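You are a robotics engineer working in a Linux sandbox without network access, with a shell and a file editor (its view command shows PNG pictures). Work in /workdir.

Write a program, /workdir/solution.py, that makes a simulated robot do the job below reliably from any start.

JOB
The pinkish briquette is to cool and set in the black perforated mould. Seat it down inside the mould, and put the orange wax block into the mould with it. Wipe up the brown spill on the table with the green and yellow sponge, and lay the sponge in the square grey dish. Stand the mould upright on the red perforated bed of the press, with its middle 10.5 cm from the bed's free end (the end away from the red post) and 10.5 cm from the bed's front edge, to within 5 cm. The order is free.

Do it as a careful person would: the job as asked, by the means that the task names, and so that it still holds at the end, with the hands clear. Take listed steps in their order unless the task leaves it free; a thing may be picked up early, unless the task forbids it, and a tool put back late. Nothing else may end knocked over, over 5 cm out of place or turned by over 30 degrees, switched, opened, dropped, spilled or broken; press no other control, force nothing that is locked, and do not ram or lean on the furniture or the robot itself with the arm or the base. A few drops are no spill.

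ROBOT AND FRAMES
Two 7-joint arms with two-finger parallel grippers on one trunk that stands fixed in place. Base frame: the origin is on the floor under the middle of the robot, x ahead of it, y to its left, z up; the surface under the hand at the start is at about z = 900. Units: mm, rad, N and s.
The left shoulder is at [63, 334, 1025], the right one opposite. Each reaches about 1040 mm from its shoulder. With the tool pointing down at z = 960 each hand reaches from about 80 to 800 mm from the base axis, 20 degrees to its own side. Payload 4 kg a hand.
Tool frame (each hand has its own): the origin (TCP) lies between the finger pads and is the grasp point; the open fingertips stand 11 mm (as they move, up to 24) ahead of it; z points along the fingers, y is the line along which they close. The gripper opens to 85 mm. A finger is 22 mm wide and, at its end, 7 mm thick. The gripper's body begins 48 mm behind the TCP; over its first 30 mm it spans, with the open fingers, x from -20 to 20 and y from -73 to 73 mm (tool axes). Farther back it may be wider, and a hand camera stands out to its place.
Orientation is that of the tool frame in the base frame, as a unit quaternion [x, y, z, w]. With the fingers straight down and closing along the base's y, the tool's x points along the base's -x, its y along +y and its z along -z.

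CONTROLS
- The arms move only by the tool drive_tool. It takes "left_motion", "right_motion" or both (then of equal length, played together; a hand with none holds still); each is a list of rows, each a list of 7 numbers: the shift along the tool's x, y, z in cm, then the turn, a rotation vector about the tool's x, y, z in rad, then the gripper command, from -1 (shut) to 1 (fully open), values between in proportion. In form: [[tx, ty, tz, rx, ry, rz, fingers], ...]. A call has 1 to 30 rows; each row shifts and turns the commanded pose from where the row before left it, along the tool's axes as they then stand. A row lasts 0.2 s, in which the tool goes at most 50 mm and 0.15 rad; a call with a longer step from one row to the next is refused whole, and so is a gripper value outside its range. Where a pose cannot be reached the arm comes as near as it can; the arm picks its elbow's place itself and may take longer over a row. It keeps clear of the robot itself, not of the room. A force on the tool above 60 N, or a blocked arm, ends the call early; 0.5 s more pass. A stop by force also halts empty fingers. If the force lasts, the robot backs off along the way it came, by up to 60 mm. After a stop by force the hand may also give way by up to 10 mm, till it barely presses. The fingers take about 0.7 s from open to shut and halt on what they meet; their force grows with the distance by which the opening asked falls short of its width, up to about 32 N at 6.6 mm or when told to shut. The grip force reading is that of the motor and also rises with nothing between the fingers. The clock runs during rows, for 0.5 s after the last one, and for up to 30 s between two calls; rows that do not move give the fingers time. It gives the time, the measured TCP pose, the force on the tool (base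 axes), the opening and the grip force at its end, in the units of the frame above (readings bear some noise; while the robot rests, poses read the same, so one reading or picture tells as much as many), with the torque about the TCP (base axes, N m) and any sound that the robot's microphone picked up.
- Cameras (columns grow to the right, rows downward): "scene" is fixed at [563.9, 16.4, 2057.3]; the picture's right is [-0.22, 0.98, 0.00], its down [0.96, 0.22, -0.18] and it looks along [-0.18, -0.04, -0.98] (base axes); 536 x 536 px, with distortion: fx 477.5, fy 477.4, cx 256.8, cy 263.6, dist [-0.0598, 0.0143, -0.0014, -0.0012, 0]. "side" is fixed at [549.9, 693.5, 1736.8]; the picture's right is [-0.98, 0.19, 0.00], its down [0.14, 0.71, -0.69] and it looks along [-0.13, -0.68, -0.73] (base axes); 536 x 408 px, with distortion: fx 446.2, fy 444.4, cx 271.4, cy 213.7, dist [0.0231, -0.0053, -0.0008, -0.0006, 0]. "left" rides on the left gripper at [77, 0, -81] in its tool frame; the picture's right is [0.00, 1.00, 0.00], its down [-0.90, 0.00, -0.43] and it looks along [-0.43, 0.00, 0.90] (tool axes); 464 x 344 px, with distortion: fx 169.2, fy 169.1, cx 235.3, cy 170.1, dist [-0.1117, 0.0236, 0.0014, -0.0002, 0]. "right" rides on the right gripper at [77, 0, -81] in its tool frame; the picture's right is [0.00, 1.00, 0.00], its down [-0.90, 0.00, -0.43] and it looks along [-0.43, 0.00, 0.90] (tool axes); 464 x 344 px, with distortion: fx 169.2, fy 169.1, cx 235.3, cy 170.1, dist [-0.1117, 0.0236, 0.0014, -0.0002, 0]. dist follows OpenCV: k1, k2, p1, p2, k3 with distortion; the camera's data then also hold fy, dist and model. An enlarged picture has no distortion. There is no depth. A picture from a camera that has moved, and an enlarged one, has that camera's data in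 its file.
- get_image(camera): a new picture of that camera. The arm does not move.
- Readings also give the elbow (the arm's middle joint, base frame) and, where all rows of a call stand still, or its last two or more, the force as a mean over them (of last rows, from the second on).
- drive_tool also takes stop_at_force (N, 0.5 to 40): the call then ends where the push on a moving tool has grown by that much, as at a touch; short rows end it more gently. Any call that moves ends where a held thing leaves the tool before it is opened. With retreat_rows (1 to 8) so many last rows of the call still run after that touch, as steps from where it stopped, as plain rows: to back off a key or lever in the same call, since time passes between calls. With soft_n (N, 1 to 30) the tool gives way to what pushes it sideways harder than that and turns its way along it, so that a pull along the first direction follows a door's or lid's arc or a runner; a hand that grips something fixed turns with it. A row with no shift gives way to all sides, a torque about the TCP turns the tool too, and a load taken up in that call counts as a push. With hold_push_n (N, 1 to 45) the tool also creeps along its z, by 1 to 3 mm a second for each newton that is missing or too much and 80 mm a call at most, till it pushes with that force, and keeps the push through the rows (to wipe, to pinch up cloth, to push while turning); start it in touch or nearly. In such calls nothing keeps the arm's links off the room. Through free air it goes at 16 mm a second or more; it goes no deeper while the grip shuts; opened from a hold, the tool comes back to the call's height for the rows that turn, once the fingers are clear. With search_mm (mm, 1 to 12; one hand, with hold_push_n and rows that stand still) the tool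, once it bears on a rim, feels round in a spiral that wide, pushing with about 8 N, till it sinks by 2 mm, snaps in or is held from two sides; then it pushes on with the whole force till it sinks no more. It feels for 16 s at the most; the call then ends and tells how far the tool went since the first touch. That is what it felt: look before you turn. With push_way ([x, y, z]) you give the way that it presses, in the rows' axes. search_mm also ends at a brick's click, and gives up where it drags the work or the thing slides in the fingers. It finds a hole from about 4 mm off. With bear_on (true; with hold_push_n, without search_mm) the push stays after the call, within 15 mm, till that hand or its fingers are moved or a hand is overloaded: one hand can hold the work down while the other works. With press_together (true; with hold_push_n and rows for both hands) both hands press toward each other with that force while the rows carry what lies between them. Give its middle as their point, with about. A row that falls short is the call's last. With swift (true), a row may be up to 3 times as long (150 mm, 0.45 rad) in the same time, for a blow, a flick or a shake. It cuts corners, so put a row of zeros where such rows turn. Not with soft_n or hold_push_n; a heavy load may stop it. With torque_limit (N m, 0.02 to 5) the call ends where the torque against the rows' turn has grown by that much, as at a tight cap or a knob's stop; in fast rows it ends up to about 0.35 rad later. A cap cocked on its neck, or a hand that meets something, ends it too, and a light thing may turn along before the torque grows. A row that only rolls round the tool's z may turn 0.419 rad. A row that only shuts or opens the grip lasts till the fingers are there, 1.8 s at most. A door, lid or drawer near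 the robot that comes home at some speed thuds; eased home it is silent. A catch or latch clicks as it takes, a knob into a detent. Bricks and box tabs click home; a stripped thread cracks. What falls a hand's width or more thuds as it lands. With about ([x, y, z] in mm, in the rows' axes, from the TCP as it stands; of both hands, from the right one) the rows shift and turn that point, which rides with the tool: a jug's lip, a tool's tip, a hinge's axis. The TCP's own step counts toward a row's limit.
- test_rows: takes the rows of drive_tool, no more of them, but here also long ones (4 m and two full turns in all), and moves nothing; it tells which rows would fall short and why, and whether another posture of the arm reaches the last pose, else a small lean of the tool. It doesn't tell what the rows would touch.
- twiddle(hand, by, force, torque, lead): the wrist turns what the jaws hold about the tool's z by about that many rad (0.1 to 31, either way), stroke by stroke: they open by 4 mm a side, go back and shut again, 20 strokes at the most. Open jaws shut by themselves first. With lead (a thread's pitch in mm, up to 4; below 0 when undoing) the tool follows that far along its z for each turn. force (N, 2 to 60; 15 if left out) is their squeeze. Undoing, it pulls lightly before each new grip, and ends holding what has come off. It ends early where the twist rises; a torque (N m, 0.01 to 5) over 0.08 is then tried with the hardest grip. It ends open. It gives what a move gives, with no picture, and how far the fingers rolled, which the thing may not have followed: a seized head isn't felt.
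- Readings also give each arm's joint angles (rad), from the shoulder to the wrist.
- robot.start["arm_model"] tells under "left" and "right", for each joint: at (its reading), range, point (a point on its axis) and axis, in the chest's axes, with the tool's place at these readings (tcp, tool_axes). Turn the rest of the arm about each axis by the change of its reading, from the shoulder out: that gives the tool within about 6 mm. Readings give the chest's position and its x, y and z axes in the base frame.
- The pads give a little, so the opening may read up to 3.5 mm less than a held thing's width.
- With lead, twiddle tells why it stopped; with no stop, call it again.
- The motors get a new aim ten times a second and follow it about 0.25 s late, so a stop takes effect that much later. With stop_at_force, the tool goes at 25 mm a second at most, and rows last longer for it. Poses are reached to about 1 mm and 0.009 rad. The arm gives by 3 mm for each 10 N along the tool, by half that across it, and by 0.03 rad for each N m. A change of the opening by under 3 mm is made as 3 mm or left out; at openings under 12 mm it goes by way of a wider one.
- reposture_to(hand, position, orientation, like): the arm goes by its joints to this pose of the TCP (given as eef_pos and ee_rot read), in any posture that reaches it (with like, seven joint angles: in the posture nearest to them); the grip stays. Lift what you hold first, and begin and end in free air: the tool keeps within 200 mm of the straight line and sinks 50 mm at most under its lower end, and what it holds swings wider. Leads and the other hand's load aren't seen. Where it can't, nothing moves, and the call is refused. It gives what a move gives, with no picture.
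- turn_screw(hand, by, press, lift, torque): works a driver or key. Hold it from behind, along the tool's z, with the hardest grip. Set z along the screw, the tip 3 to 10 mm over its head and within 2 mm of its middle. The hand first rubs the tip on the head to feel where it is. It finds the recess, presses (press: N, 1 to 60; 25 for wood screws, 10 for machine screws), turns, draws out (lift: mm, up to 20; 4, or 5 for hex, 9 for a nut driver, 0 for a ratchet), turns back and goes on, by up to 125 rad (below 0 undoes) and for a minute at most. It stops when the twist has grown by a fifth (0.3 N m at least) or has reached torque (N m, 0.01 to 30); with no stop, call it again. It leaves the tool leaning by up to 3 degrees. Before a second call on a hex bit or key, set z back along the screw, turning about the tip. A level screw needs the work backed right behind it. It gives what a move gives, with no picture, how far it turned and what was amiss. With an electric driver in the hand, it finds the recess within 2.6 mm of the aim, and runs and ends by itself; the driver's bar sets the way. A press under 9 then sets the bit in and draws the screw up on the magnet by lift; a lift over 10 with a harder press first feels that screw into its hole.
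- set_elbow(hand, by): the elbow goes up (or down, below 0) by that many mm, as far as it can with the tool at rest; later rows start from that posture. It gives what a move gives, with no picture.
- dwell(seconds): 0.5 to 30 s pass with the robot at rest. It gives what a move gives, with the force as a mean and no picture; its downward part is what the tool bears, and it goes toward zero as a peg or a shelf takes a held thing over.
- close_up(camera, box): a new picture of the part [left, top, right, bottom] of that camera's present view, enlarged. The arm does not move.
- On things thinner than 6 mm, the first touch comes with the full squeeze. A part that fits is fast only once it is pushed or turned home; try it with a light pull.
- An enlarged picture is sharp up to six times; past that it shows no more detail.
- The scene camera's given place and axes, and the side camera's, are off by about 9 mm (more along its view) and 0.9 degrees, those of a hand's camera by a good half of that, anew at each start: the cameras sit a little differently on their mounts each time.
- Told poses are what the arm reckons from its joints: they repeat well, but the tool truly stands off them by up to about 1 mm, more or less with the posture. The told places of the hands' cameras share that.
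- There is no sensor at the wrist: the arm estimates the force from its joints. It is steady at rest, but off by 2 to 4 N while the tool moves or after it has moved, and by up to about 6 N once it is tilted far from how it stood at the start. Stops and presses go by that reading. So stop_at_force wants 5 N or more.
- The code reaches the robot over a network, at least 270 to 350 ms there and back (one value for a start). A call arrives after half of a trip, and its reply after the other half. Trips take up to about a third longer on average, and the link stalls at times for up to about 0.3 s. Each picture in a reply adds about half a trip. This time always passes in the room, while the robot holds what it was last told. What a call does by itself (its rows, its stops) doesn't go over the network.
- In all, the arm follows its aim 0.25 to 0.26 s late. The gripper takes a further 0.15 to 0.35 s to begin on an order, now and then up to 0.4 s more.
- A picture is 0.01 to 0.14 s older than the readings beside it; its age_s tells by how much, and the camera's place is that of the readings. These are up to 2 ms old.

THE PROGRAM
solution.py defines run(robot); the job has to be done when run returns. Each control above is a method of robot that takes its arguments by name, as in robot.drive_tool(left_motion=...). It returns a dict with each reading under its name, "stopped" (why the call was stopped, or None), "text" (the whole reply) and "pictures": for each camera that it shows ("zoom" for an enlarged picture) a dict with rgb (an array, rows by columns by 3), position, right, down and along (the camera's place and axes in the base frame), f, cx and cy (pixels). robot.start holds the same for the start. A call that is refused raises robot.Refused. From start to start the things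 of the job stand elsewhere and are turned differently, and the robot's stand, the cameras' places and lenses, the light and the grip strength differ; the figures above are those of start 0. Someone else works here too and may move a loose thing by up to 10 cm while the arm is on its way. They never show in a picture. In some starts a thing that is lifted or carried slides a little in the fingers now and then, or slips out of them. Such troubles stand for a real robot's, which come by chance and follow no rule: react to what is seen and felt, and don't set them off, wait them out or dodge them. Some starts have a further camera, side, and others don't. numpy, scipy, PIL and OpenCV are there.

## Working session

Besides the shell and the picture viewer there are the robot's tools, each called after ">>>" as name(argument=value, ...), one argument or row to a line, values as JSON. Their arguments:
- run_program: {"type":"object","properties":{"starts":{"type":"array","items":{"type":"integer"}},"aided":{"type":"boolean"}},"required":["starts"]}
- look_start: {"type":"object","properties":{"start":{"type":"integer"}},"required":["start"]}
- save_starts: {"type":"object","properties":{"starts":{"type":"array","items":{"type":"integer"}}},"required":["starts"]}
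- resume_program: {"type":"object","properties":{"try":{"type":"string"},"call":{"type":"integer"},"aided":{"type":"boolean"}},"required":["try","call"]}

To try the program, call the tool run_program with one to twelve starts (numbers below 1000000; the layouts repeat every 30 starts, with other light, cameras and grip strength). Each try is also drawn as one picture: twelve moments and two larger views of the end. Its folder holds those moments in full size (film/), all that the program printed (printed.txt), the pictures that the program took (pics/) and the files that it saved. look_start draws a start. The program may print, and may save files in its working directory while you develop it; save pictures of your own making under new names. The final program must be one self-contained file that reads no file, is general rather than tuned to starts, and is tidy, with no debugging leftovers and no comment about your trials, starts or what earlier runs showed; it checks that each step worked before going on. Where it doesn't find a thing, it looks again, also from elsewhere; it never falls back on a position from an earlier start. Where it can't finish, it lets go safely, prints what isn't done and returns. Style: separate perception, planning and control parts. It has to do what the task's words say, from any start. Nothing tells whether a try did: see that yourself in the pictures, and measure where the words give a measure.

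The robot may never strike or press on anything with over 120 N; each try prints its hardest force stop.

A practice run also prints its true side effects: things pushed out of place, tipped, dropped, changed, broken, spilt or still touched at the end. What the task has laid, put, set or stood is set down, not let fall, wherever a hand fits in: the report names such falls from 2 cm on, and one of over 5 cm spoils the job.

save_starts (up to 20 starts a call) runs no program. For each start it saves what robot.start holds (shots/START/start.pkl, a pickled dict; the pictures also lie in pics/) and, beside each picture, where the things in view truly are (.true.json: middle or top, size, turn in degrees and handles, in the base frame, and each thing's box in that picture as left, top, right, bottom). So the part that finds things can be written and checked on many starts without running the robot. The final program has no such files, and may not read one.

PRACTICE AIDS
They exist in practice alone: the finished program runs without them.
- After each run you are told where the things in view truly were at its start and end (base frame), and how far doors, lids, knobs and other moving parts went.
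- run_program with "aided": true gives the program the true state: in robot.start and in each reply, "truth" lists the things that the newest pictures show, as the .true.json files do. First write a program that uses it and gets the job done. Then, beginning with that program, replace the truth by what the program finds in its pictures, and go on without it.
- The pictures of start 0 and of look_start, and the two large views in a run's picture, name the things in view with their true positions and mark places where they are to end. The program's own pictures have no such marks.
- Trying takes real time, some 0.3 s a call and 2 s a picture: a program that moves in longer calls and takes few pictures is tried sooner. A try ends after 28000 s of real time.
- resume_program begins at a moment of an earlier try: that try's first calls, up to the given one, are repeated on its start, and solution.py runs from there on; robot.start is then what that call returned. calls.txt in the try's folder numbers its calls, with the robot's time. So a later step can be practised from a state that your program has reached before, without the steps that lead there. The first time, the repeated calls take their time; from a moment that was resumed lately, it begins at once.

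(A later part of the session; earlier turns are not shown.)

```bash
cd /workdir; cat dev/src/a_head.py dev/src/b_*.py
```

```text
"""Stand the mould on the press, fill it with the briquette and the wax, and wipe up the spill.

Lengths are in mm and angles in degrees, in the base frame unless a name says otherwise.
The parts are: shared geometry, perception, planning, control, and the job itself.
"""
import itertools
from collections import Counter
from contextlib import suppress
from dataclasses import dataclass, replace

import cv2
import numpy as np
from scipy.optimize import least_squares
from scipy.spatial import Delaunay
from scipy.spatial.transform import Rotation

# ======================================================================================
# Geometry and the things of the job
# ======================================================================================

TABLE = 900.0
UP = np.array([0.0, 0.0, 1.0])

# Colours are ranges of (log red/green, log blue/green, log green), less those of the table's wood.
WOOD = [((-0.09, 0.14), (-0.25, 0.13), (-0.9, 0.7))]
BLACK = [((-0.6, 0.25), (0.0, 0.8), (-9.0, -1.05))]
DARK = [((-0.6, -0.05), (0.16, 0.8), (-9.0, -0.45)), ((-0.6, 0.25), (0.0, 0.8), (-9.0, -1.4))]
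GLOOM = [((-0.6, 0.5), (0.0, 0.8), (-9.0, -1.9))]
GREY = [((-0.36, -0.17), (0.24, 0.46), (-1.0, 0.6))]
PINK = [((-0.16, -0.03), (0.13, 0.285), (-1.0, 0.6))]
SHADED_PINK = [((-0.16, 0.02), (0.1, 0.3), (-1.3, 0.6))]
ORANGE = [((-0.06, 0.22), (-1.0, -0.28), (-0.8, 0.8))]
GREEN = [((-1.05, -0.45), (-0.35, 0.15), (-1.3, 0.2))]
YELLOW = [((-0.5, -0.08), (-2.5, -0.2), (-1.2, 0.9))]
RED = [((0.35, 2.0), (0.0, 0.6), (-1.9, 0.3))]
BLUE = [((-1.2, -0.42), (0.3, 0.7), (-0.6, 0.9))]
BROWN = [((0.04, 0.17), (-0.33, -0.1), (-0.6, -0.08))]


@dataclass(frozen=True, eq=False)
class Thing:
    """A box-like thing: length, width and height, the radius of its edges, and its colours."""
    name: str
    size: tuple
    rounding: float
    colours: list
    edge_colours: list = None
    content_colours: tuple = ()


MOULD = Thing("mould", (195, 95, 100), 1.5, BLACK, DARK, SHADED_PINK + ORANGE)
BRIQUETTE = Thing("briquette", (178, 80, 57), 8, PINK)
WAX = Thing("wax block", (50, 35, 22), 3, ORANGE)
SPONGE = Thing("sponge", (91, 63, 33), 3, GREEN + YELLOW)
DISH = Thing("dish", (136, 136, 25), 4, GREY, None, GREEN + YELLOW)
BED = Thing("press bed", (483, 213, 45), 0, RED)

MOULD_WALL, DISH_FLOOR = 4.0, 5.0
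HANDLE_CORNER = np.array([50.0, 80.0, 30.0])    # from the mould's middle; its width axis points to the handle
HANDLE_REACH = 40.0
TUB_RADIUS, TUB_RIM, TUB_TOP = 200.0, TABLE + 185, TABLE + 240
GOAL_MARGIN = 105.0
FINGER_HALF_WIDTH = 11.0


def direction(angle):
    return np.array([np.cos(np.radians(angle)), np.sin(np.radians(angle)), 0.0])


def bearing(vector):
    return float(np.degrees(np.arctan2(vector[1], vector[0])))


def turn(axis, angle):
    return Rotation.from_euler(axis, angle, degrees=True).as_matrix()


def nearest_turn(angle, wanted, period=180.0):
    """The angle, give or take whole periods, that lies nearest to the wanted one."""
    return angle + period * round((wanted - angle) / period)


def at_height(point, z):
    return np.array([point[0], point[1], z], float)


def flat_distance(a, b):
    return float(np.hypot(a[0] - b[0], a[1] - b[1]))


@dataclass(frozen=True, eq=False)
class Box:
    """Where a thing is: its middle, and its length, width and height axes as columns."""
    thing: Thing
    centre: np.ndarray
    axes: np.ndarray

    @classmethod
    def standing(cls, thing, point, yaw, support):
        return cls(thing, at_height(point, support + thing.size[2] / 2), turn("z", yaw))

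    @property
    def half(self):
        return np.array(self.thing.size) / 2

    @property
    def yaw(self):
        return bearing(self.axes[:, 0])

    @property
    def top(self):
        return float(self.centre[2] + np.abs(self.axes[2]) @ self.half)

    @property
    def bottom(self):
        return float(self.centre[2] - np.abs(self.axes[2]) @ self.half)

    @property
    def corners(self):
        return self.to_base(np.array(list(itertools.product((-1, 1), repeat=3))) * self.half)

    def to_base(self, local):
        return self.centre + np.asarray(local, float) @ self.axes.T

    def to_local(self, points):
        return (np.asarray(points, float) - self.centre) @ self.axes

    def covers(self, points, margin=0.0):
        """Whether the points lie over the thing's outline, widened by the margin."""
        return np.all(np.abs(self.to_local(points)[..., :2]) <= self.half[:2] + margin, axis=-1)

    def distance(self, points):
        return np.linalg.norm(np.maximum(np.abs(self.to_local(points)) - self.half, 0), axis=-1)

    def matches(self, other, along, across, angle):
        """Whether the other box lies in this one's place, to within these margins."""
        period = 90 if self.half[0] == self.half[1] else 180
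        offset = np.abs(self.to_local(other.centre))
        twist = abs(nearest_turn(other.yaw, self.yaw, period) - self.yaw)
        return offset[0] <= along and offset[1] <= across and twist <= angle

    def moved(self, shift=(0, 0, 0), spin=(0, 0, 0)):
        """The box shifted along and turned about its own axes."""
        rotation = Rotation.from_rotvec(spin, degrees=True).as_matrix()
        return Box(self.thing, self.to_base(shift), self.axes @ rotation)

    def facing_like(self, other):
        """The box, turned half round if its width axis points against the other's."""
        return self if self.axes[:, 1] @ other.axes[:, 1] >= 0 else self.moved(spin=(0, 0, 180))


@dataclass(frozen=True, eq=False)
class Tub:
    """The round tub beside the press, taken to be as high as its handles all round."""
    centre: np.ndarray
    doubt: float = 35.0     # how far off its middle may be

    def distance(self, points):
        aside = np.linalg.norm(points[..., :2] - self.centre[:2], axis=-1) - TUB_RADIUS - self.doubt
        return np.hypot(np.maximum(aside, 0), np.maximum(points[..., 2] - TUB_TOP, 0))


def fingertip_lead(opening):
    """How far the fingertips stand ahead of the TCP."""
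    return float(np.interp(opening, [0, 25, 50, 70, 80, 85], [24, 23.5, 20.5, 16, 13, 11]))


class Setback(Exception):
    """A step did not go as planned."""


class OutOfReach(Setback):
    """The arm could not get to a pose."""


# ======================================================================================
# Perception
# ======================================================================================

class Grid:
    """A level raster over the table; rows run along x, columns along y."""

    def __init__(self, low, high, step):
        self.low, self.step = np.array(low[:2], float), step
        spans = [np.arange(low[i], high[i], step) for i in (0, 1)]
        self.xy = np.stack(np.meshgrid(*spans, indexing="ij"), axis=-1)

    @classmethod
    def around(cls, point, radius, step):
        return cls(np.array(point[:2]) - radius, np.array(point[:2]) + radius, step)

    @classmethod
    def workspace(cls, step):
        return cls((100, -850), (1050, 850), step)

    def points(self, z):
        return np.dstack([self.xy, np.full(self.xy.shape[:2], z)])


def log_colour(rgb):
    red, green, blue = np.moveaxis(np.log(rgb.astype(np.float32) + 6), -1, 0)
    return np.dstack([red - green, blue - green, green])


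def gripper_parts(opening):
    """Corner points of convex parts that enclose the gripper, in the tool's axes."""
    tip, gap = fingertip_lead(opening), opening / 2

    def section(half_x, y_from, y_to, z):
        return [(x, y, z) for x in (-half_x, half_x) for y in (y_from, y_to)]

    finger = section(12, gap - 1, gap + 9, tip + 1) + section(13, gap - 1, gap + 17, tip - 40)
    links = section(19, gap, gap + 29, tip - 41) + section(20, 10, 73, -74)
    palm = section(20, -42, 42, -51) + section(38, -45, 45, -76)
    parts = [np.array(part, float) for part in (finger, links, palm)]
    return parts + [part * [1, -1, 1] for part in parts[:2]]


class View:
    """A picture without lens distortion, with its camera's place and what of it shows the room."""

    def __init__(self, picture, tool=None, mount=np.zeros(6), wood=None):
        self.tool = tool
        self.origin = np.array(picture["position"], float)
        self.axes = np.array([picture[axis] for axis in ("right", "down", "along")], float).T
        if tool is not None:
            self.origin = self.origin + tool.axes @ mount[:3]
            correction = Rotation.from_rotvec(mount[3:], degrees=True).as_matrix()
            self.axes = tool.axes @ correction @ tool.axes.T @ self.axes
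        self._undistort(picture)
        if tool is not None:
            self._hide_gripper()
        self.tone = log_colour(cv2.GaussianBlur(self.rgb, (0, 0), 0.6))
        self.wood = self._wood_colour() if wood is None else wood
        self.tone -= self.wood
        self._masks = {}

    def _undistort(self, picture):
        rgb = np.ascontiguousarray(picture["rgb"], dtype=np.uint8)
        pad = 30
        self.focal = float(picture["f"])
        self.middle = np.array([picture["cx"] + pad, picture["cy"] + pad])
        lens = np.array([[self.focal, 0, picture["cx"]],
                         [0, picture.get("fy", self.focal), picture["cy"]], [0, 0, 1]])
        ideal = np.array([[self.focal, 0, self.middle[0]], [0, self.focal, self.middle[1]], [0, 0, 1]])
        height, width = rgb.shape[:2]
        u, v = cv2.initUndistortRectifyMap(lens, np.array(picture.get("dist", np.zeros(5)), float), None,
                                           ideal, (width + 2 * pad, height + 2 * pad), cv2.CV_32FC1)
        self.rgb = cv2.remap(rgb, u, v, cv2.INTER_CUBIC, borderMode=cv2.BORDER_REPLICATE)
        self.seen = ((u > 1) & (u < width - 2) & (v > 1) & (v < height - 2)).astype(np.float32)

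    def _hide_gripper(self):
        for part in gripper_parts(self.tool.opening):
            self.hide(self.tool.position + part @ self.tool.axes.T)

    def hide(self, corners):
        """Leave out what lies behind the convex body with these corners."""
        pixels = np.round(self.project(corners)).astype(np.int32)
        cv2.fillConvexPoly(self.seen, cv2.convexHull(pixels), 0.0)

    def _wood_colour(self):
        points = Grid.workspace(8).points(TABLE)
        tones = self.sample(self.tone, points)[self.shows(points)]
        warm = (tones[:, 0] > 0.08) & (tones[:, 0] < 0.5) & (tones[:, 1] < -0.15)
        return np.median(tones[warm], axis=0) if warm.any() else np.float32([0.25, -0.33, 4.8])

    def depth(self, points):
        return (points - self.origin) @ self.axes[:, 2]

    def project(self, points):
        local = (points - self.origin) @ self.axes
        return self.middle + self.focal * local[..., :2] / np.maximum(local[..., 2:], 5.0)

    @staticmethod
    def pick(image, pixels):
        table = np.float32(pixels).reshape(len(pixels), -1, 2)
        values = cv2.remap(image, table[..., 0], table[..., 1], cv2.INTER_LINEAR)
        return values.reshape(pixels.shape[:-1] + image.shape[2:])

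    def sample(self, image, points):
        return self.pick(image, self.project(points))

    def shows(self, points):
        return (self.depth(points) > 10) & (self.sample(self.seen, points) > 0.99)

    def mask(self, colours):
        key = tuple(colours)
        if key not in self._masks:
            hits = [cv2.inRange(self.tone, *map(tuple, np.transpose(ranges))) for ranges in colours]
            self._masks[key] = np.float32(np.any(hits, axis=0))
        return self._masks[key]


def colour_share(views, colours, points):
    """For each point, the share of the views that show it in these colours, and how many show it."""
    shown = [view.shows(points) for view in views]
    hits = sum(view.sample(view.mask(colours), points) * seen for view, seen in zip(views, shown))
    count = np.sum(shown, axis=0)
    return np.float32(hits / np.maximum(count, 1)), count


def table_features(view, grid):
    """Upright SIFT features of the view laid flat on the table: their places and descriptors."""
    points = grid.points(TABLE + 10)
    flat = view.sample(cv2.cvtColor(view.rgb, cv2.COLOR_RGB2GRAY), points)
    usable = cv2.erode(np.uint8(view.shows(points)), np.ones((11, 11), np.uint8))
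    sift = cv2.SIFT_create(contrastThreshold=0.01)
    keys = list({key.pt: key for key in sift.detect(flat, usable)}.values())
    for key in keys:
        key.angle = 0
    keys, descriptors = sift.compute(flat, keys)
    places = [at_height(grid.low + grid.step * np.array(key.pt[::-1]), TABLE + 10) for key in keys]
    return np.array(places), descriptors


def matching_places(first, second):
    """The places of the features that two flattened views have in common."""
    (places_a, looks_a), (places_b, looks_b) = first, second
    if min(len(places_a), len(places_b)) < 2:
        return np.zeros((0, 3)), np.zeros((0, 3))
    unlike = np.sqrt(np.abs((looks_a ** 2).sum(1)[:, None] + (looks_b ** 2).sum(1) - 2 * looks_a @ looks_b.T))
    unlike[np.linalg.norm(places_a[:, None] - places_b, axis=-1) > 70] = 1e4
    best, (lowest, runner_up) = unlike.argmin(1), np.sort(unlike, axis=1)[:, :2].T
    good = (lowest < 0.75 * runner_up) & (lowest < 250) & (unlike.argmin(0)[best] == np.arange(len(best)))
    return places_a[good], places_b[best[good]]


def calibrate_mount(views):
    """The shift and turn of a hand camera on its mount that make its lines of sight meet."""
    grid = Grid.workspace(1.5)
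    features = [table_features(view, grid) for view in views]
    pairs = [(views[i], views[j], *matching_places(features[i], features[j]))
             for i, j in itertools.combinations(range(len(views)), 2)]

    def sight(view, places, mount):
        tool = view.tool.axes
        correction = tool @ Rotation.from_rotvec(mount[3:], degrees=True).as_matrix() @ tool.T
        return view.origin + tool @ mount[:3], (places - view.origin) @ correction.T

    def misses(mount, noise):
        gaps = [noise * mount / [6, 6, 6, 0.6, 0.6, 0.6]]
        for view_a, view_b, places_a, places_b in pairs:
            (origin_a, rays_a), (origin_b, rays_b) = sight(view_a, places_a, mount), sight(view_b, places_b, mount)
            across = np.cross(rays_a, rays_b)
            gaps.append(across @ (origin_b - origin_a) / np.linalg.norm(across, axis=1))
        return np.concatenate(gaps)

    mount = np.zeros(6)
    for noise in (4.0, 1.5, 0.7):
        mount = least_squares(misses, mount, args=(noise,), loss="cauchy", f_scale=noise).x
    return mount


def outline_kernel(thing, yaw, step):
    """Masks of a thing's top and of a band round it."""
    band, gap = 16.0, 4.0
    reach = int((np.hypot(*thing.size[:2]) / 2 + band + gap) / step) + 1
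    offsets = np.stack(np.meshgrid(*[np.arange(-reach, reach + 1) * step] * 2, indexing="ij"), axis=-1)
    beyond = np.max(np.abs(offsets @ turn("z", yaw)[:2, :2]) - np.array(thing.size[:2]) / 2, axis=-1)
    return np.float32(beyond < -gap / 2), np.float32((beyond > gap) & (beyond < gap + band))


def outline_score(share, count, kernels):
    """For each place, how well a colour fills the first mask and keeps out of the second."""
    inside, band = (cv2.filter2D(np.where(count > 0, share, np.float32(doubt)), -1, kernel / kernel.sum())
                    for kernel, doubt in zip(kernels, (0.4, 0.3)))
    return inside - 0.7 * band


def search(views, thing, support, grid, allowed):
    """Rough places where the thing's colour fills its outline and stops there, the best first."""
    points = grid.points(support + 0.8 * thing.size[2])
    share, count = colour_share(views, thing.colours, points)
    best_score, best_yaw = np.full(share.shape, -1.0), np.zeros(share.shape)
    for yaw in np.arange(0, 90 if thing.size[0] == thing.size[1] else 180, 7.5):
        score = outline_score(share, count, outline_kernel(thing, yaw, grid.step))
        best_yaw = np.where(score > best_score, yaw, best_yaw)
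        best_score = np.maximum(score, best_score)
    best_score[~allowed(points)] = -1.0
    places = []
    while len(places) < 3 and best_score.max() > 0.3:
        cell = np.unravel_index(best_score.argmax(), best_score.shape)
        places.append(Box.standing(thing, points[cell], best_yaw[cell], support))
        best_score[np.linalg.norm(points - points[cell], axis=-1) < thing.size[1] / 2] = -1.0
    return places


def silhouette(view, box):
    """Points on the box's outline as seen in the view: local places, pixels and outward normals."""
    half = box.half - box.thing.rounding
    eye = box.to_local(view.origin)
    places, along = [], []
    for axis in range(3):
        i, j = (axis + 1) % 3, (axis + 2) % 3
        for sign_i, sign_j in itertools.product((-1, 1), repeat=2):
            if (sign_i * eye[i] > half[i]) != (sign_j * eye[j] > half[j]):
                edge = np.zeros((int(np.clip(half[axis] / 2.5, 4, 30)), 3))
                edge[:, axis] = np.linspace(-0.88, 0.88, len(edge)) * half[axis]
                edge[:, i], edge[:, j] = sign_i * half[i], sign_j * half[j]
                places.append(edge)
                along.append(np.tile(box.axes[:, axis], (len(edge), 1)))
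    if not places:
        return np.zeros((0, 3)), np.zeros((0, 2)), np.zeros((0, 2))
    places, along = np.vstack(places), np.vstack(along)
    points = box.to_base(places)
    across = np.cross(points - view.origin, along)
    across *= np.sign(np.sum(across * (points - box.centre), axis=1))[:, None]
    normals = across @ view.axes[:, :2]
    normals /= np.linalg.norm(normals, axis=1, keepdims=True) + 1e-9
    across /= np.linalg.norm(across, axis=1, keepdims=True) + 1e-9
    points = points + box.thing.rounding * across
    keep = view.shows(points)
    return box.to_local(points)[keep], view.project(points)[keep], normals[keep]


def find_edges(view, box, colours, reach):
    """Where the thing's colour ends, within reach (mm) of its outline, and how many spots were tried."""
    places, pixels, normals = silhouette(view, box)
    if not len(places):
        return places, pixels, normals, 0
    span = max(reach * view.focal / np.median(view.depth(box.to_base(places))), 1.5)
    flank = 6
    steps = np.arange(-round(2 * span) - flank, round(2 * span) + flank + 1) / 2
    lines = pixels[:, None] + steps[None, :, None] * normals[:, None]
    inside = view.pick(view.mask(colours), lines)
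    known = view.pick(view.mask([*colours, *box.thing.content_colours]), lines)
    seen = view.pick(view.seen, lines) > 0.99
    change = np.linalg.norm(np.gradient(view.pick(view.rgb, lines).astype(np.float32), axis=1), axis=-1)
    middle = np.cumsum(seen * (inside + known - 1), axis=1)[:, flank:-flank].argmax(axis=1) + flank
    rows = np.arange(len(places))[:, None]
    window = middle[:, None] + np.arange(-flank, flank + 1)
    before, after = inside[rows, window[:, :flank]].mean(1), inside[rows, window[:, flank + 1:]].mean(1)
    found = (before - after > 0.5) & seen[rows, window].all(1)
    weights = change[rows, window[:, 2:-2]] ** 3 + 1e-6
    offsets = np.sum(weights * steps[window[:, 2:-2]], axis=1) / weights.sum(1)
    edges = pixels + offsets[:, None] * normals
    return places[found], edges[found], normals[found], len(places)


ON_LEVEL = (0, 1, 5)     # free to shift along its length and width, and to turn about its height
SIDEWAYS = (1, 5)        # the same, but not along its length


def fit(views, box, rough_colours, freedom=ON_LEVEL):
    """Fit the box's outline to the edges in the views; gives the box and the share of edges that agree."""
    def varied(start, values):
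        motion = np.zeros(6)
        motion[list(freedom)] = values
        return start.moved(motion[:3], motion[3:])

    def misses(values, start, edges):
        candidate = varied(start, values)
        gaps = [np.sum((view.project(candidate.to_base(places)) - pixels) * normals, axis=1)
                for view, (places, pixels, normals, _) in zip(views, edges)]
        return np.concatenate(gaps + [0.03 * values])

    thing, agreement = box.thing, 0.0
    for reach in (22, 14, 9, 6, 3):
        colours = thing.edge_colours if thing.edge_colours and reach < 9 else rough_colours
        edges = [find_edges(view, box, colours, min(reach, thing.size[1] / 3)) for view in views]
        values = least_squares(misses, np.zeros(len(freedom)), args=(box, edges), bounds=(-reach, reach),
                               loss="cauchy", f_scale=max(reach / 4, 0.7)).x
        gaps = misses(values, box, edges)[:-len(freedom)]
        agreement = np.sum(np.abs(gaps) < 1.6) / max(sum(tried for *_, tried in edges), 30)
        box = varied(box, values)
    return box, float(agreement)


def filling(views, box, colours):
    """The share of the thing's top that has these colours, where the views show enough of it."""
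    spread = np.linspace(-0.9, 0.9, 13)
    points = box.to_base(np.array([(x, y, 1.0) for x in spread for y in spread]) * box.half)
    share, count = colour_share(views, colours, points)
    return float(share[count > 0].mean()) if np.mean(count > 0) > 0.1 else 0.0


def handle_contrast(views, mould, shifts):
    """How much darker than their surroundings the handle's arms and bar are, for shifts along the mould."""
    x, y, z = HANDLE_CORNER
    arms = [(end, out, z) for end in (-x, x) for out in np.linspace(y - 22, y - 10, 5)], (10, 0, 0)
    bar = [(along, y, z) for along in np.linspace(12 - x, x - 12, 10)], (0, 10, 0)
    contrasts = []
    for places, across in (arms, bar):
        local = np.array(places) + np.outer(shifts, (1, 0, 0))[:, None]
        lines = mould.to_base(local[:, :, None] + np.outer((-1, 0, 1), across))
        total, count = 0.0, 0
        for view in views:
            red = view.sample(view.tone[..., 0] + view.tone[..., 2], lines)
            shown = view.shows(lines).all(axis=-1)
            total = total + np.sum(shown * np.clip(red[..., ::2].min(axis=-1) - red[..., 1], -0.3, 1.5), axis=1)
            count = count + shown.sum(axis=1)
        contrasts.append(total / np.maximum(count, 5))
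    return contrasts


def align_by_handle(views, mould):
    """The mould turned so that its width axis points to the handle, and centred on it where that shows."""
    shifts = np.arange(-80.0, 81.0)
    turned = [mould, mould.moved(spin=(0, 0, 180))]
    contrasts = [handle_contrast(views, box, shifts) for box in turned]
    scores = [arms + bar - 0.25 * (np.abs(shifts) > 10) for arms, bar in contrasts]
    side = int(np.argmax(np.max(scores, axis=1)))
    peak, arms = scores[side].argmax(), contrasts[side][0]
    if arms[peak] < 0.25:
        return turned[side]
    weights = np.maximum(arms - arms[peak] / 2, 0) * (np.abs(shifts - shifts[peak]) < 7)
    return turned[side].moved((np.average(shifts, weights=weights), 0, 0))


def fit_mould(views, guess):
    """Its walls look black or grey by the light, and its ends get lost in shadow, so its handle has a say."""
    def best_fit(box, freedom):
        fits = [fit(views, box, colours, freedom) for colours in (MOULD.colours, MOULD.edge_colours)]
        box, agreement = max(fits, key=lambda item: item[1])
        return align_by_handle(views, box), agreement

    return best_fit(best_fit(guess, ON_LEVEL)[0], SIDEWAYS)


def refine(views, guess):
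    """The exact place of a thing near the guess, and how well the views bear it out."""
    box, agreement = fit_mould(views, guess) if guess.thing is MOULD else fit(views, guess, guess.thing.colours)
    filled = filling(views, box, [*box.thing.colours, *box.thing.content_colours])
    return box, agreement + filled if agreement > 0.3 and filled > 0.45 else 0.0


def locate(views, guesses):
    """The guess that the views bear out best, made exact, or None."""
    box, score = max((refine(views, guess) for guess in guesses), key=lambda item: item[1], default=(None, 0))
    return box if score > 1.0 else None


def seated_briquette(mould):
    return Box.standing(BRIQUETTE, mould.centre, mould.yaw, mould.bottom + MOULD_WALL)


def shows_briquette_in(views, mould):
    return filling(views, seated_briquette(mould), SHADED_PINK + ORANGE) > 0.4


def shows_mould_at(views, mould):
    """A rough test that does with a small part of the mould."""
    return filling(views, mould, DARK + GLOOM + SHADED_PINK) > 0.88


def locate_within(views, thing, container, level):
    """The thing where it lies at this level inside the container, or None."""
    box = locate(views, search(views, thing, level, Grid.around(container.centre, 150, 2), container.covers))
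    return box if box and container.covers(box.corners).all() else None


def table_outline(views):
    """A test that tells which points lie over the table."""
    grid = Grid.workspace(8)
    share, _ = colour_share(views, WOOD, grid.points(TABLE))
    wood = cv2.morphologyEx(np.uint8(share > 0.5), cv2.MORPH_OPEN, np.ones((3, 3), np.uint8))
    _, labels, stats, _ = cv2.connectedComponentsWithStats(wood)
    large = 1 + np.flatnonzero(stats[1:, cv2.CC_STAT_AREA] > 0.25 * stats[1:, cv2.CC_STAT_AREA].max())
    hull = Delaunay(grid.xy[np.isin(labels, large)])
    return lambda points: hull.find_simplex(points[..., :2]) >= 0


def find_bed(views, on_table):
    """The press's bed, with its length axis pointing from the post to the free end, or None."""
    bed = locate(views, search(views, BED, TABLE, Grid.workspace(4), on_table))
    if bed is None:
        return None
    columns = [[(inset - bed.half[0], y, z) for z in range(80, 200, 12)]
               for inset in range(0, 50, 8) for y in (-15, 0, 15)]
    return max((bed, bed.moved(spin=(0, 0, 180))),
               key=lambda box: colour_share(views, RED, box.to_base(columns))[0].mean(axis=1).max())


def find_spill(views, grid, allowed):
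    """The points of the table that the largest brown patch covers, or None."""
    points = grid.points(TABLE)
    share, _ = colour_share(views, BROWN, points)
    patches = np.uint8((cv2.GaussianBlur(share, (0, 0), 3 / grid.step) > 0.3) & allowed(points))
    count, labels, stats, _ = cv2.connectedComponentsWithStats(patches)
    if count < 2 or stats[1:, cv2.CC_STAT_AREA].max() * grid.step ** 2 < 1000:
        return None
    return points[labels == 1 + stats[1:, cv2.CC_STAT_AREA].argmax()]


def spill_left(views, spill):
    """The share of the spill's points that are still brown, or out of sight."""
    share, count = colour_share(views, BROWN, spill)
    return float(np.mean((share > 0.5) | (count == 0)))


def find_tub(views):
    """The blue tub with the yellow gloves on it, found by its rim, or None."""
    grid = Grid.workspace(8)
    points, offsets = grid.points(TUB_RIM), np.arange(-32, 33) * grid.step
    beyond = np.hypot(*np.meshgrid(offsets, offsets)) - TUB_RADIUS
    rings = [np.float32(np.abs(beyond - middle) < 20) for middle in (-25, 25)]
    score = outline_score(*colour_share(views, BLUE + YELLOW, points), rings)
    return Tub(points[np.unravel_index(score.argmax(), score.shape)]) if score.max() > 0.4 else None


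class Eyes:
    """Takes pictures and makes views of them."""

    def __init__(self, robot):
        self.robot = robot
        self.calibration = {}

    def picture(self, camera):
        return self.robot.get_image(camera=camera)["pictures"][camera]

    def calibrate(self, side, shots):
        """Calibrate a hand camera by its pictures, each with the tool's pose; gives their views."""
        rough = [View(picture, tool) for picture, tool in shots]
        self.calibration[side] = calibrate_mount(rough), np.median([view.wood for view in rough], axis=0)
        return [View(picture, tool, *self.calibration[side]) for picture, tool in shots]

    def hand_view(self, side, tool, held=None):
        view = View(self.picture(side), tool, *self.calibration[side])
        if held is not None:
            view.hide(held.centre + 1.1 * (held.corners - held.centre))
        return view

    def fixed_views(self):
        cameras = ["scene", "side"] if "side" in self.robot.start["pictures"] else ["scene"]
        return [View(self.picture(camera)) for camera in cameras]
```

```bash
cd /workdir; cat dev/src/c_planning.py dev/src/d_control.py
```

```text
# ======================================================================================
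# Planning
# ======================================================================================

OUTWARD = {"left": 1, "right": -1}
SHOULDER = np.array([63.0, 334.0, 1025.0])
UPPER_ARM, FOREARM, WRIST_BEHIND_TCP = 421.0, 314.0, 310.0
EASY_REACH, EASY_BEND, EASY_TWIST = 690.0, 105.0, 120.0
HAND_SPHERES = np.array([           # x, y, z and radius, in the tool's axes
    (0, 50, -35, 24), (0, -50, -35, 24), (0, 0, -90, 45), (77, 0, -81, 25), (55, 0, -178, 40),
    (0, 0, -150, 45), (0, 0, -200, 45), (0, 0, -250, 50), (0, 0, -310, 55)], float)
TRANSIT = TABLE + 180               # at this height an empty hand clears all that stands on the table
ALOFT = TABLE + 280                 # at this height the arm may swing into another posture
LANE = 270.0                        # hands move sideways this far in front of the bed's middle
PRESS_HEAD = Thing("press head", (180, 213, 265), 0, RED)


@dataclass(frozen=True, eq=False)
class Pose:
    """The fingers point down, leaning toward the heading by the tilt, and close across the heading."""
    position: np.ndarray
    heading: float
    tilt: float

    @property
    def axes(self):
        return turn("z", self.heading) @ np.diag([1.0, -1.0, -1.0]) @ turn("y", self.tilt)

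    @property
    def height(self):
        return float(self.position[2])

    def at(self, position):
        return replace(self, position=np.array(position, float))

    def at_height(self, z):
        return self.at(at_height(self.position, z))

    def shifted(self, ahead=0.0, aside=0.0, up=0.0):
        return self.at(self.position + turn("z", self.heading) @ [ahead, aside, up])


@dataclass(frozen=True)
class Grip:
    """How a thing is taken: between the jaws across its width, or by one of its long sides."""
    tilt: float
    depth: float        # of the fingertips below the thing's top
    open_to: float
    shut_to: float
    width: float        # the opening while it is held
    release_to: float
    landing_force: float
    aside: float = 0.0  # of the jaws from the thing's middle, along its width axis


GRIPS = {
    MOULD: Grip(tilt=30, depth=46, open_to=40, shut_to=0, width=4, release_to=25, landing_force=12, aside=-46),
    BRIQUETTE: Grip(tilt=35, depth=17, open_to=85, shut_to=0, width=80, release_to=85, landing_force=6),
    WAX: Grip(tilt=30, depth=12, open_to=60, shut_to=0, width=35, release_to=48, landing_force=6),
    SPONGE: Grip(tilt=12, depth=23, open_to=80, shut_to=44, width=46, release_to=72, landing_force=5),
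}
HANDLE_GRIP = replace(GRIPS[MOULD], open_to=58, width=42, release_to=56, aside=65)  # round the handle and its wall


@dataclass(frozen=True, eq=False)
class Load:
    """A held thing: where and how it was taken, and where its middle lies in the tool's axes."""
    origin: Box
    taken_at: Pose
    grip: Grip
    offset: np.ndarray

    @property
    def hang(self):
        """How far its underside lies below the TCP."""
        return self.taken_at.height - self.origin.bottom

    def box(self, tool):
        """Where it is with the tool at this pose."""
        rotation = tool.axes @ self.taken_at.axes.T
        return Box(self.origin.thing, tool.position + tool.axes @ self.offset, rotation @ self.origin.axes)

    def standing(self, point, heading, support):
        """The pose in which it stands with its middle on this point of the support."""
        pose = Pose(at_height(point, support + self.origin.half[2]), heading, self.grip.tilt)
        return pose.at(pose.position - pose.axes @ self.offset)


class Press:
    """The press's bed, the mould's goal on it, and the ways that keep clear of its head and lever."""

    def __init__(self, bed):
        self.bed = bed
        along, across = bed.axes[:, 0], bed.axes[:, 1]
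        self.inward = across if across @ bed.centre > 0 else -across
        self.heading = bearing(self.inward)
        self.goal = at_height(bed.centre + (bed.half[0] - GOAL_MARGIN) * along
                              - (bed.half[1] - GOAL_MARGIN) * self.inward, bed.top)
        self.head = Box.standing(PRESS_HEAD, bed.centre - (bed.half[0] - 70) * along, bed.yaw, TABLE)

    def goal_for(self, mould):
        """The goal of the mould's box: a handle on the side of the free end counts as part of the mould."""
        along = self.bed.axes[:, 0]
        return self.goal - (HANDLE_REACH / 2 * along if mould.axes[:, 1] @ along > 0 else 0)

    def grip_for(self, box):
        """On the bed the mould is taken by its side nearer the goal, away from the tub and the press's head."""
        grips = [GRIPS[box.thing]]
        if box.thing is MOULD and self.bed.covers(box.centre):
            grips.append(HANDLE_GRIP)
        return min(grips, key=lambda grip: flat_distance(box.to_base([0, grip.aside, 0]), self.goal))

    def in_lane(self, pose):
        depth = (pose.position - self.bed.centre) @ self.inward
        return pose.at(pose.position - max(depth + LANE, 0.0) * self.inward)

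    def clear_height(self, pose):
        """The height at which an empty hand here clears all that may stand under it."""
        return self.bed.top + MOULD.size[2] + 65 if self.bed.covers(pose.position, 40) else TRANSIT

    def route(self, start, goal, height):
        """Up to the height, out in front of the press, along it, and in and down to the goal."""
        rising, sinking = (pose.at_height(max(pose.height, height)) for pose in (start, goal))
        if flat_distance(start.position, goal.position) < 150 and abs(start.heading - goal.heading) < 45:
            level = max(start.height, goal.height)
            return [start.at_height(level), goal.at_height(level), goal]
        corner = self.in_lane(sinking)
        return [rising, self.in_lane(rising), corner.at_height(min(rising.height, sinking.height)),
                corner, sinking, goal]


def survey_poses(side):
    """Poses with varied turns and tilts, to see the table and to calibrate the hand's camera by."""
    out = OUTWARD[side]
    return [Pose(np.array([x, out * y, TABLE + z]), out * heading, tilt) for x, y, z, heading, tilt in (
        (350, 225, 280, -90, 25), (380, 225, 250, -30, -5), (350, 285, 270, 80, 15),
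        (400, 225, 280, 20, 50), (420, 190, 280, -10, 30))]


def parking_pose(side):
    out = OUTWARD[side]
    return Pose(np.array([280.0, out * 450.0, TABLE + 300]), -out * 90.0, 0.0)


def grasp_pose(box, heading, grip):
    middle = box.to_base([0, grip.aside, box.half[2] - grip.depth / 2])
    pose = Pose(middle, heading, grip.tilt)
    lead = fingertip_lead(grip.width) - grip.depth / 2 / np.cos(np.radians(grip.tilt))
    return pose.at(middle - lead * pose.axes[:, 2])


def touch_pose(box, heading):
    """The pose in which the shut fingertips touch the middle of the thing's top."""
    pose = Pose(at_height(box.centre, box.top), heading, 25.0)
    edge = FINGER_HALF_WIDTH * np.sin(np.radians(pose.tilt))
    return pose.at(pose.position - fingertip_lead(0) * pose.axes[:, 2] + edge * UP)


def look_pose(box, heading, load=None):
    """A pose from which the hand's camera sees the whole outline of the thing, past what the hand holds."""
    if load is None:
        pose = Pose(at_height(box.centre, box.top), heading, 25.0)
        return pose.shifted(ahead=-25, up=65 if box.bottom > TABLE + 20 else 110)
    return Pose(at_height(box.centre, box.top), heading, load.grip.tilt).shifted(ahead=-110, up=100)


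def spill_look_pose(side, spill, heading, load=None):
    """A pose from which the hand's camera sees the whole spill, past what the hand holds."""
    pose = Pose(at_height(spill.mean(axis=0), TRANSIT), heading, 20.0).shifted(ahead=-25)
    return replace(pose, tilt=load.grip.tilt).shifted(aside=140 * OUTWARD[side], up=-40) if load else pose


def reach_and_bend(side, pose):
    """How far the wrist is from the shoulder, and how far it is bent with the elbow at its best."""
    span = pose.position - WRIST_BEHIND_TCP * pose.axes[:, 2] - SHOULDER * [1, OUTWARD[side], 1]
    reach = np.linalg.norm(span)
    by_the_elbow = np.arccos(np.clip((FOREARM ** 2 + reach ** 2 - UPPER_ARM ** 2) / (2 * FOREARM * reach), -1, 1))
    return reach, np.degrees(np.arccos(span @ pose.axes[:, 2] / reach) - by_the_elbow)


def awkwardness(side, pose, obstacles):
    """A cost for a pose that comes near other things, stretches the arm, or bends or twists the wrist."""
    centres, radii = pose.position + HAND_SPHERES[:, :3] @ pose.axes.T, HAND_SPHERES[:, 3]
    gaps = np.array([np.min(obstacle.distance(centres) - radii) for obstacle in obstacles])
    reach, bend = reach_and_bend(side, pose)
    excess = [25 - gaps.min(), reach - EASY_REACH, bend - EASY_BEND, abs(pose.heading) - EASY_TWIST]
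    return np.maximum(excess, 0) @ [3, 2, 5, 5] + 0.05 * np.maximum(120 - gaps, 0).sum()


def choose_heading(side, box, load, obstacles):
    """Of the headings along the box, the least awkward to look at it and take it, or to set the load in it."""
    grip = GRIPS.get(box.thing)

    def cost(heading):
        poses = [look_pose(box, heading, load)]
        if load or grip:
            low = load.standing(box.centre, heading, box.bottom) if load else grasp_pose(box, heading, grip)
            poses += [low.at_height(poses[0].height), low]
        return 0.1 * abs(heading + 8 * OUTWARD[side]) + sum(awkwardness(side, pose, obstacles) for pose in poses)

    period = 90 if box.half[0] == box.half[1] else 180
    return min((nearest_turn(box.yaw + angle, 0.0, 360) for angle in range(0, 360, period)), key=cost)


def wiping_strokes(spill, heading):
    """The corners of a path to and fro that takes the sponge over the whole spill."""
    axes = turn("z", heading)
    low, high = np.min(spill @ axes, axis=0), np.max(spill @ axes, axis=0)
    ends = [low[0] - 12, high[0] + 12]
    lanes = np.linspace(low[1] + 5, high[1] - 5, int(np.ceil((high[1] - low[1]) / 35)) + 1)
    return [axes @ [end, lane, TABLE] for index, lane in enumerate(lanes) for end in ends[::(-1) ** index]]


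# ======================================================================================
# Control
# ======================================================================================

FULL_OPENING = 85.0
ROWS_PER_CALL, ROW_TURN = 30, 7.5
BRISK, GENTLE, CREEP = 40.0, 22.0, 4.0      # mm per row
BUMP = 12.0                                 # N
SHOULDER_PLAY, SHOULDER_BIAS = 1.85, 0.8    # rad, of the first joint


@dataclass(frozen=True, eq=False)
class Tool:
    """The measured state of a hand."""
    position: np.ndarray
    axes: np.ndarray
    opening: float


class Arm:
    """One arm: straight moves, guarded moves, the grip, and what it holds."""

    def __init__(self, robot, side):
        self.robot, self.side = robot, side
        self.reading = robot.start
        self.opening_asked = min(self.tool.opening, FULL_OPENING)
        self.roll_sense = np.sign(robot.start["arm_model"][side]["axis"][-1][2])
        self.shoulder_home = 0.0
        self.load = None

    def read(self, name):
        return self.reading[f"{self.side}_{name}"]

    @property
    def tool(self):
        axes = Rotation.from_quat(self.read("ee_rot")).as_matrix()
        return Tool(np.array(self.read("eef_pos"), float), axes, float(self.read("opening")))

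    @property
    def pose(self):
        """The measured pose, with the heading counted the way the wrist is wound."""
        tool = self.tool
        roll = self.roll_sense * np.degrees(self.read("joint angles")[-1])
        heading = nearest_turn(bearing(tool.axes[:, 1]) + 90, roll, 360)
        tilt = np.degrees(np.arctan2(tool.axes[:, 2] @ direction(heading), -tool.axes[2, 2]))
        return Pose(tool.position, heading, float(tilt))

    @property
    def is_wound(self):
        """Whether the first joint has drifted so far that it may run into its stop."""
        return abs(self.read("joint angles")[0] - self.shoulder_home) > SHOULDER_PLAY

    def holds(self, grip):
        return abs(self.tool.opening - grip.width) < min(grip.width / 2, 6) + 0.5 and self.read("grasp_force") > 2

    def has_load(self):
        return self.load is not None and self.holds(self.load.grip)

    def _call(self, control, **arguments):
        """Gives whether a touch that was asked for ended the call."""
        try:
            self.reading = control(**arguments)
        except self.robot.Refused as refusal:
            raise OutOfReach(str(refusal)) from refusal
        stopped = self.reading.get("stopped")
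        if stopped and "as much as was asked" not in stopped:
            raise Setback(stopped)
        return bool(stopped)

    def _drive(self, poses, **options):
        """Play one row for each pose."""
        fingers = 2 * self.opening_asked / FULL_OPENING - 1
        rows, last = [], self.tool
        for pose in poses:
            shift = last.axes.T @ (pose.position - last.position) / 10
            spin = Rotation.from_matrix(last.axes.T @ pose.axes).as_rotvec()
            rows.append([*shift.tolist(), *spin.tolist(), fingers])
            last = pose
        return self._call(self.robot.drive_tool, **{f"{self.side}_motion": rows}, **options)

    def _follow(self, goal, step, **options):
        start = self.pose
        first, last = (np.array([*pose.position, pose.heading, pose.tilt]) for pose in (start, goal))
        rows = max(np.linalg.norm(last[:3] - first[:3]) / step, np.linalg.norm(last[3:] - first[3:]) / ROW_TURN)
        poses = [Pose(values[:3], *values[3:]) for values in np.linspace(first, last, int(rows) + 2)[1:]]
        for index in range(0, len(poses), ROWS_PER_CALL):
            if self._drive(poses[index:index + ROWS_PER_CALL], **options):
                return True
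        return False

    def is_at(self, goal, distance, angle):
        pose = self.pose
        return (np.linalg.norm(pose.position - goal.position) < distance
                and np.hypot(pose.heading - goal.heading, pose.tilt - goal.tilt) < angle)

    def move(self, goal):
        """Go straight through free air; on the way down, and when making up for a miss, mind any touch."""
        for attempt in range(3):
            if self.is_at(goal, *((8, 3) if attempt else (3, 1))):
                return
            pose = self.pose
            wary = attempt or pose.height - goal.height > 10 + 2 * flat_distance(pose.position, goal.position)
            guard = {"stop_at_force": BUMP} if wary else {}
            if self._follow(goal, BRISK if self.load is None else GENTLE, **guard):
                raise Setback(f"the {self.side} hand met something on its way")
        if not self.is_at(goal, 12, 5):
            self.shoulder_home = -np.copysign(SHOULDER_BIAS, self.read("joint angles")[0])
            raise OutOfReach(f"the {self.side} hand fell short of its aim")

    def settle(self, goal):
        """Go there, and make good what the move left over."""
        self.move(goal)
        self._follow(goal, CREEP)

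    def feel(self, goal, force):
        """Creep toward the goal; gives whether the hand met this force on the way."""
        return self._follow(goal, CREEP, stop_at_force=force)

    def rub(self, goal, force):
        """Slide to the goal while pushing down with this force."""
        self._follow(goal.at_height(self.pose.height), 10.0, hold_push_n=force)

    def unwind(self):
        """Take the same pose with the shoulder's first and third joints turned half round."""
        first, second, third, *others = self.read("joint angles")
        like = [first - np.copysign(np.pi, first), -second, third - np.copysign(np.pi, third), *others]
        self._call(self.robot.reposture_to, hand=self.side, position=list(self.read("eef_pos")),
                   orientation=list(self.read("ee_rot")), like=[float(angle) for angle in like])

    def rest(self):
        self._drive([self.tool] * 2)

    def set_jaws(self, opening):
        """Open or shut, and wait until the fingers are there or have come to a halt."""
        if opening == self.opening_asked:
            return
        self.opening_asked, earlier = opening, opening
        for _ in range(4):
            self.rest()
            if min(abs(self.tool.opening - opening), abs(self.tool.opening - earlier)) < 2.5:
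                return
            earlier = self.tool.opening

    def abandon(self):
        """The last resort: lower what is held until it touches, open, and rise."""
        with suppress(Setback):
            if self.has_load():
                self.feel(self.pose.at_height(TABLE), BUMP)
        with suppress(Setback):
            self.load = None
            self.set_jaws(FULL_OPENING)
            self.feel(self.pose.at_height(max(self.pose.height, TRANSIT)), BUMP)
```

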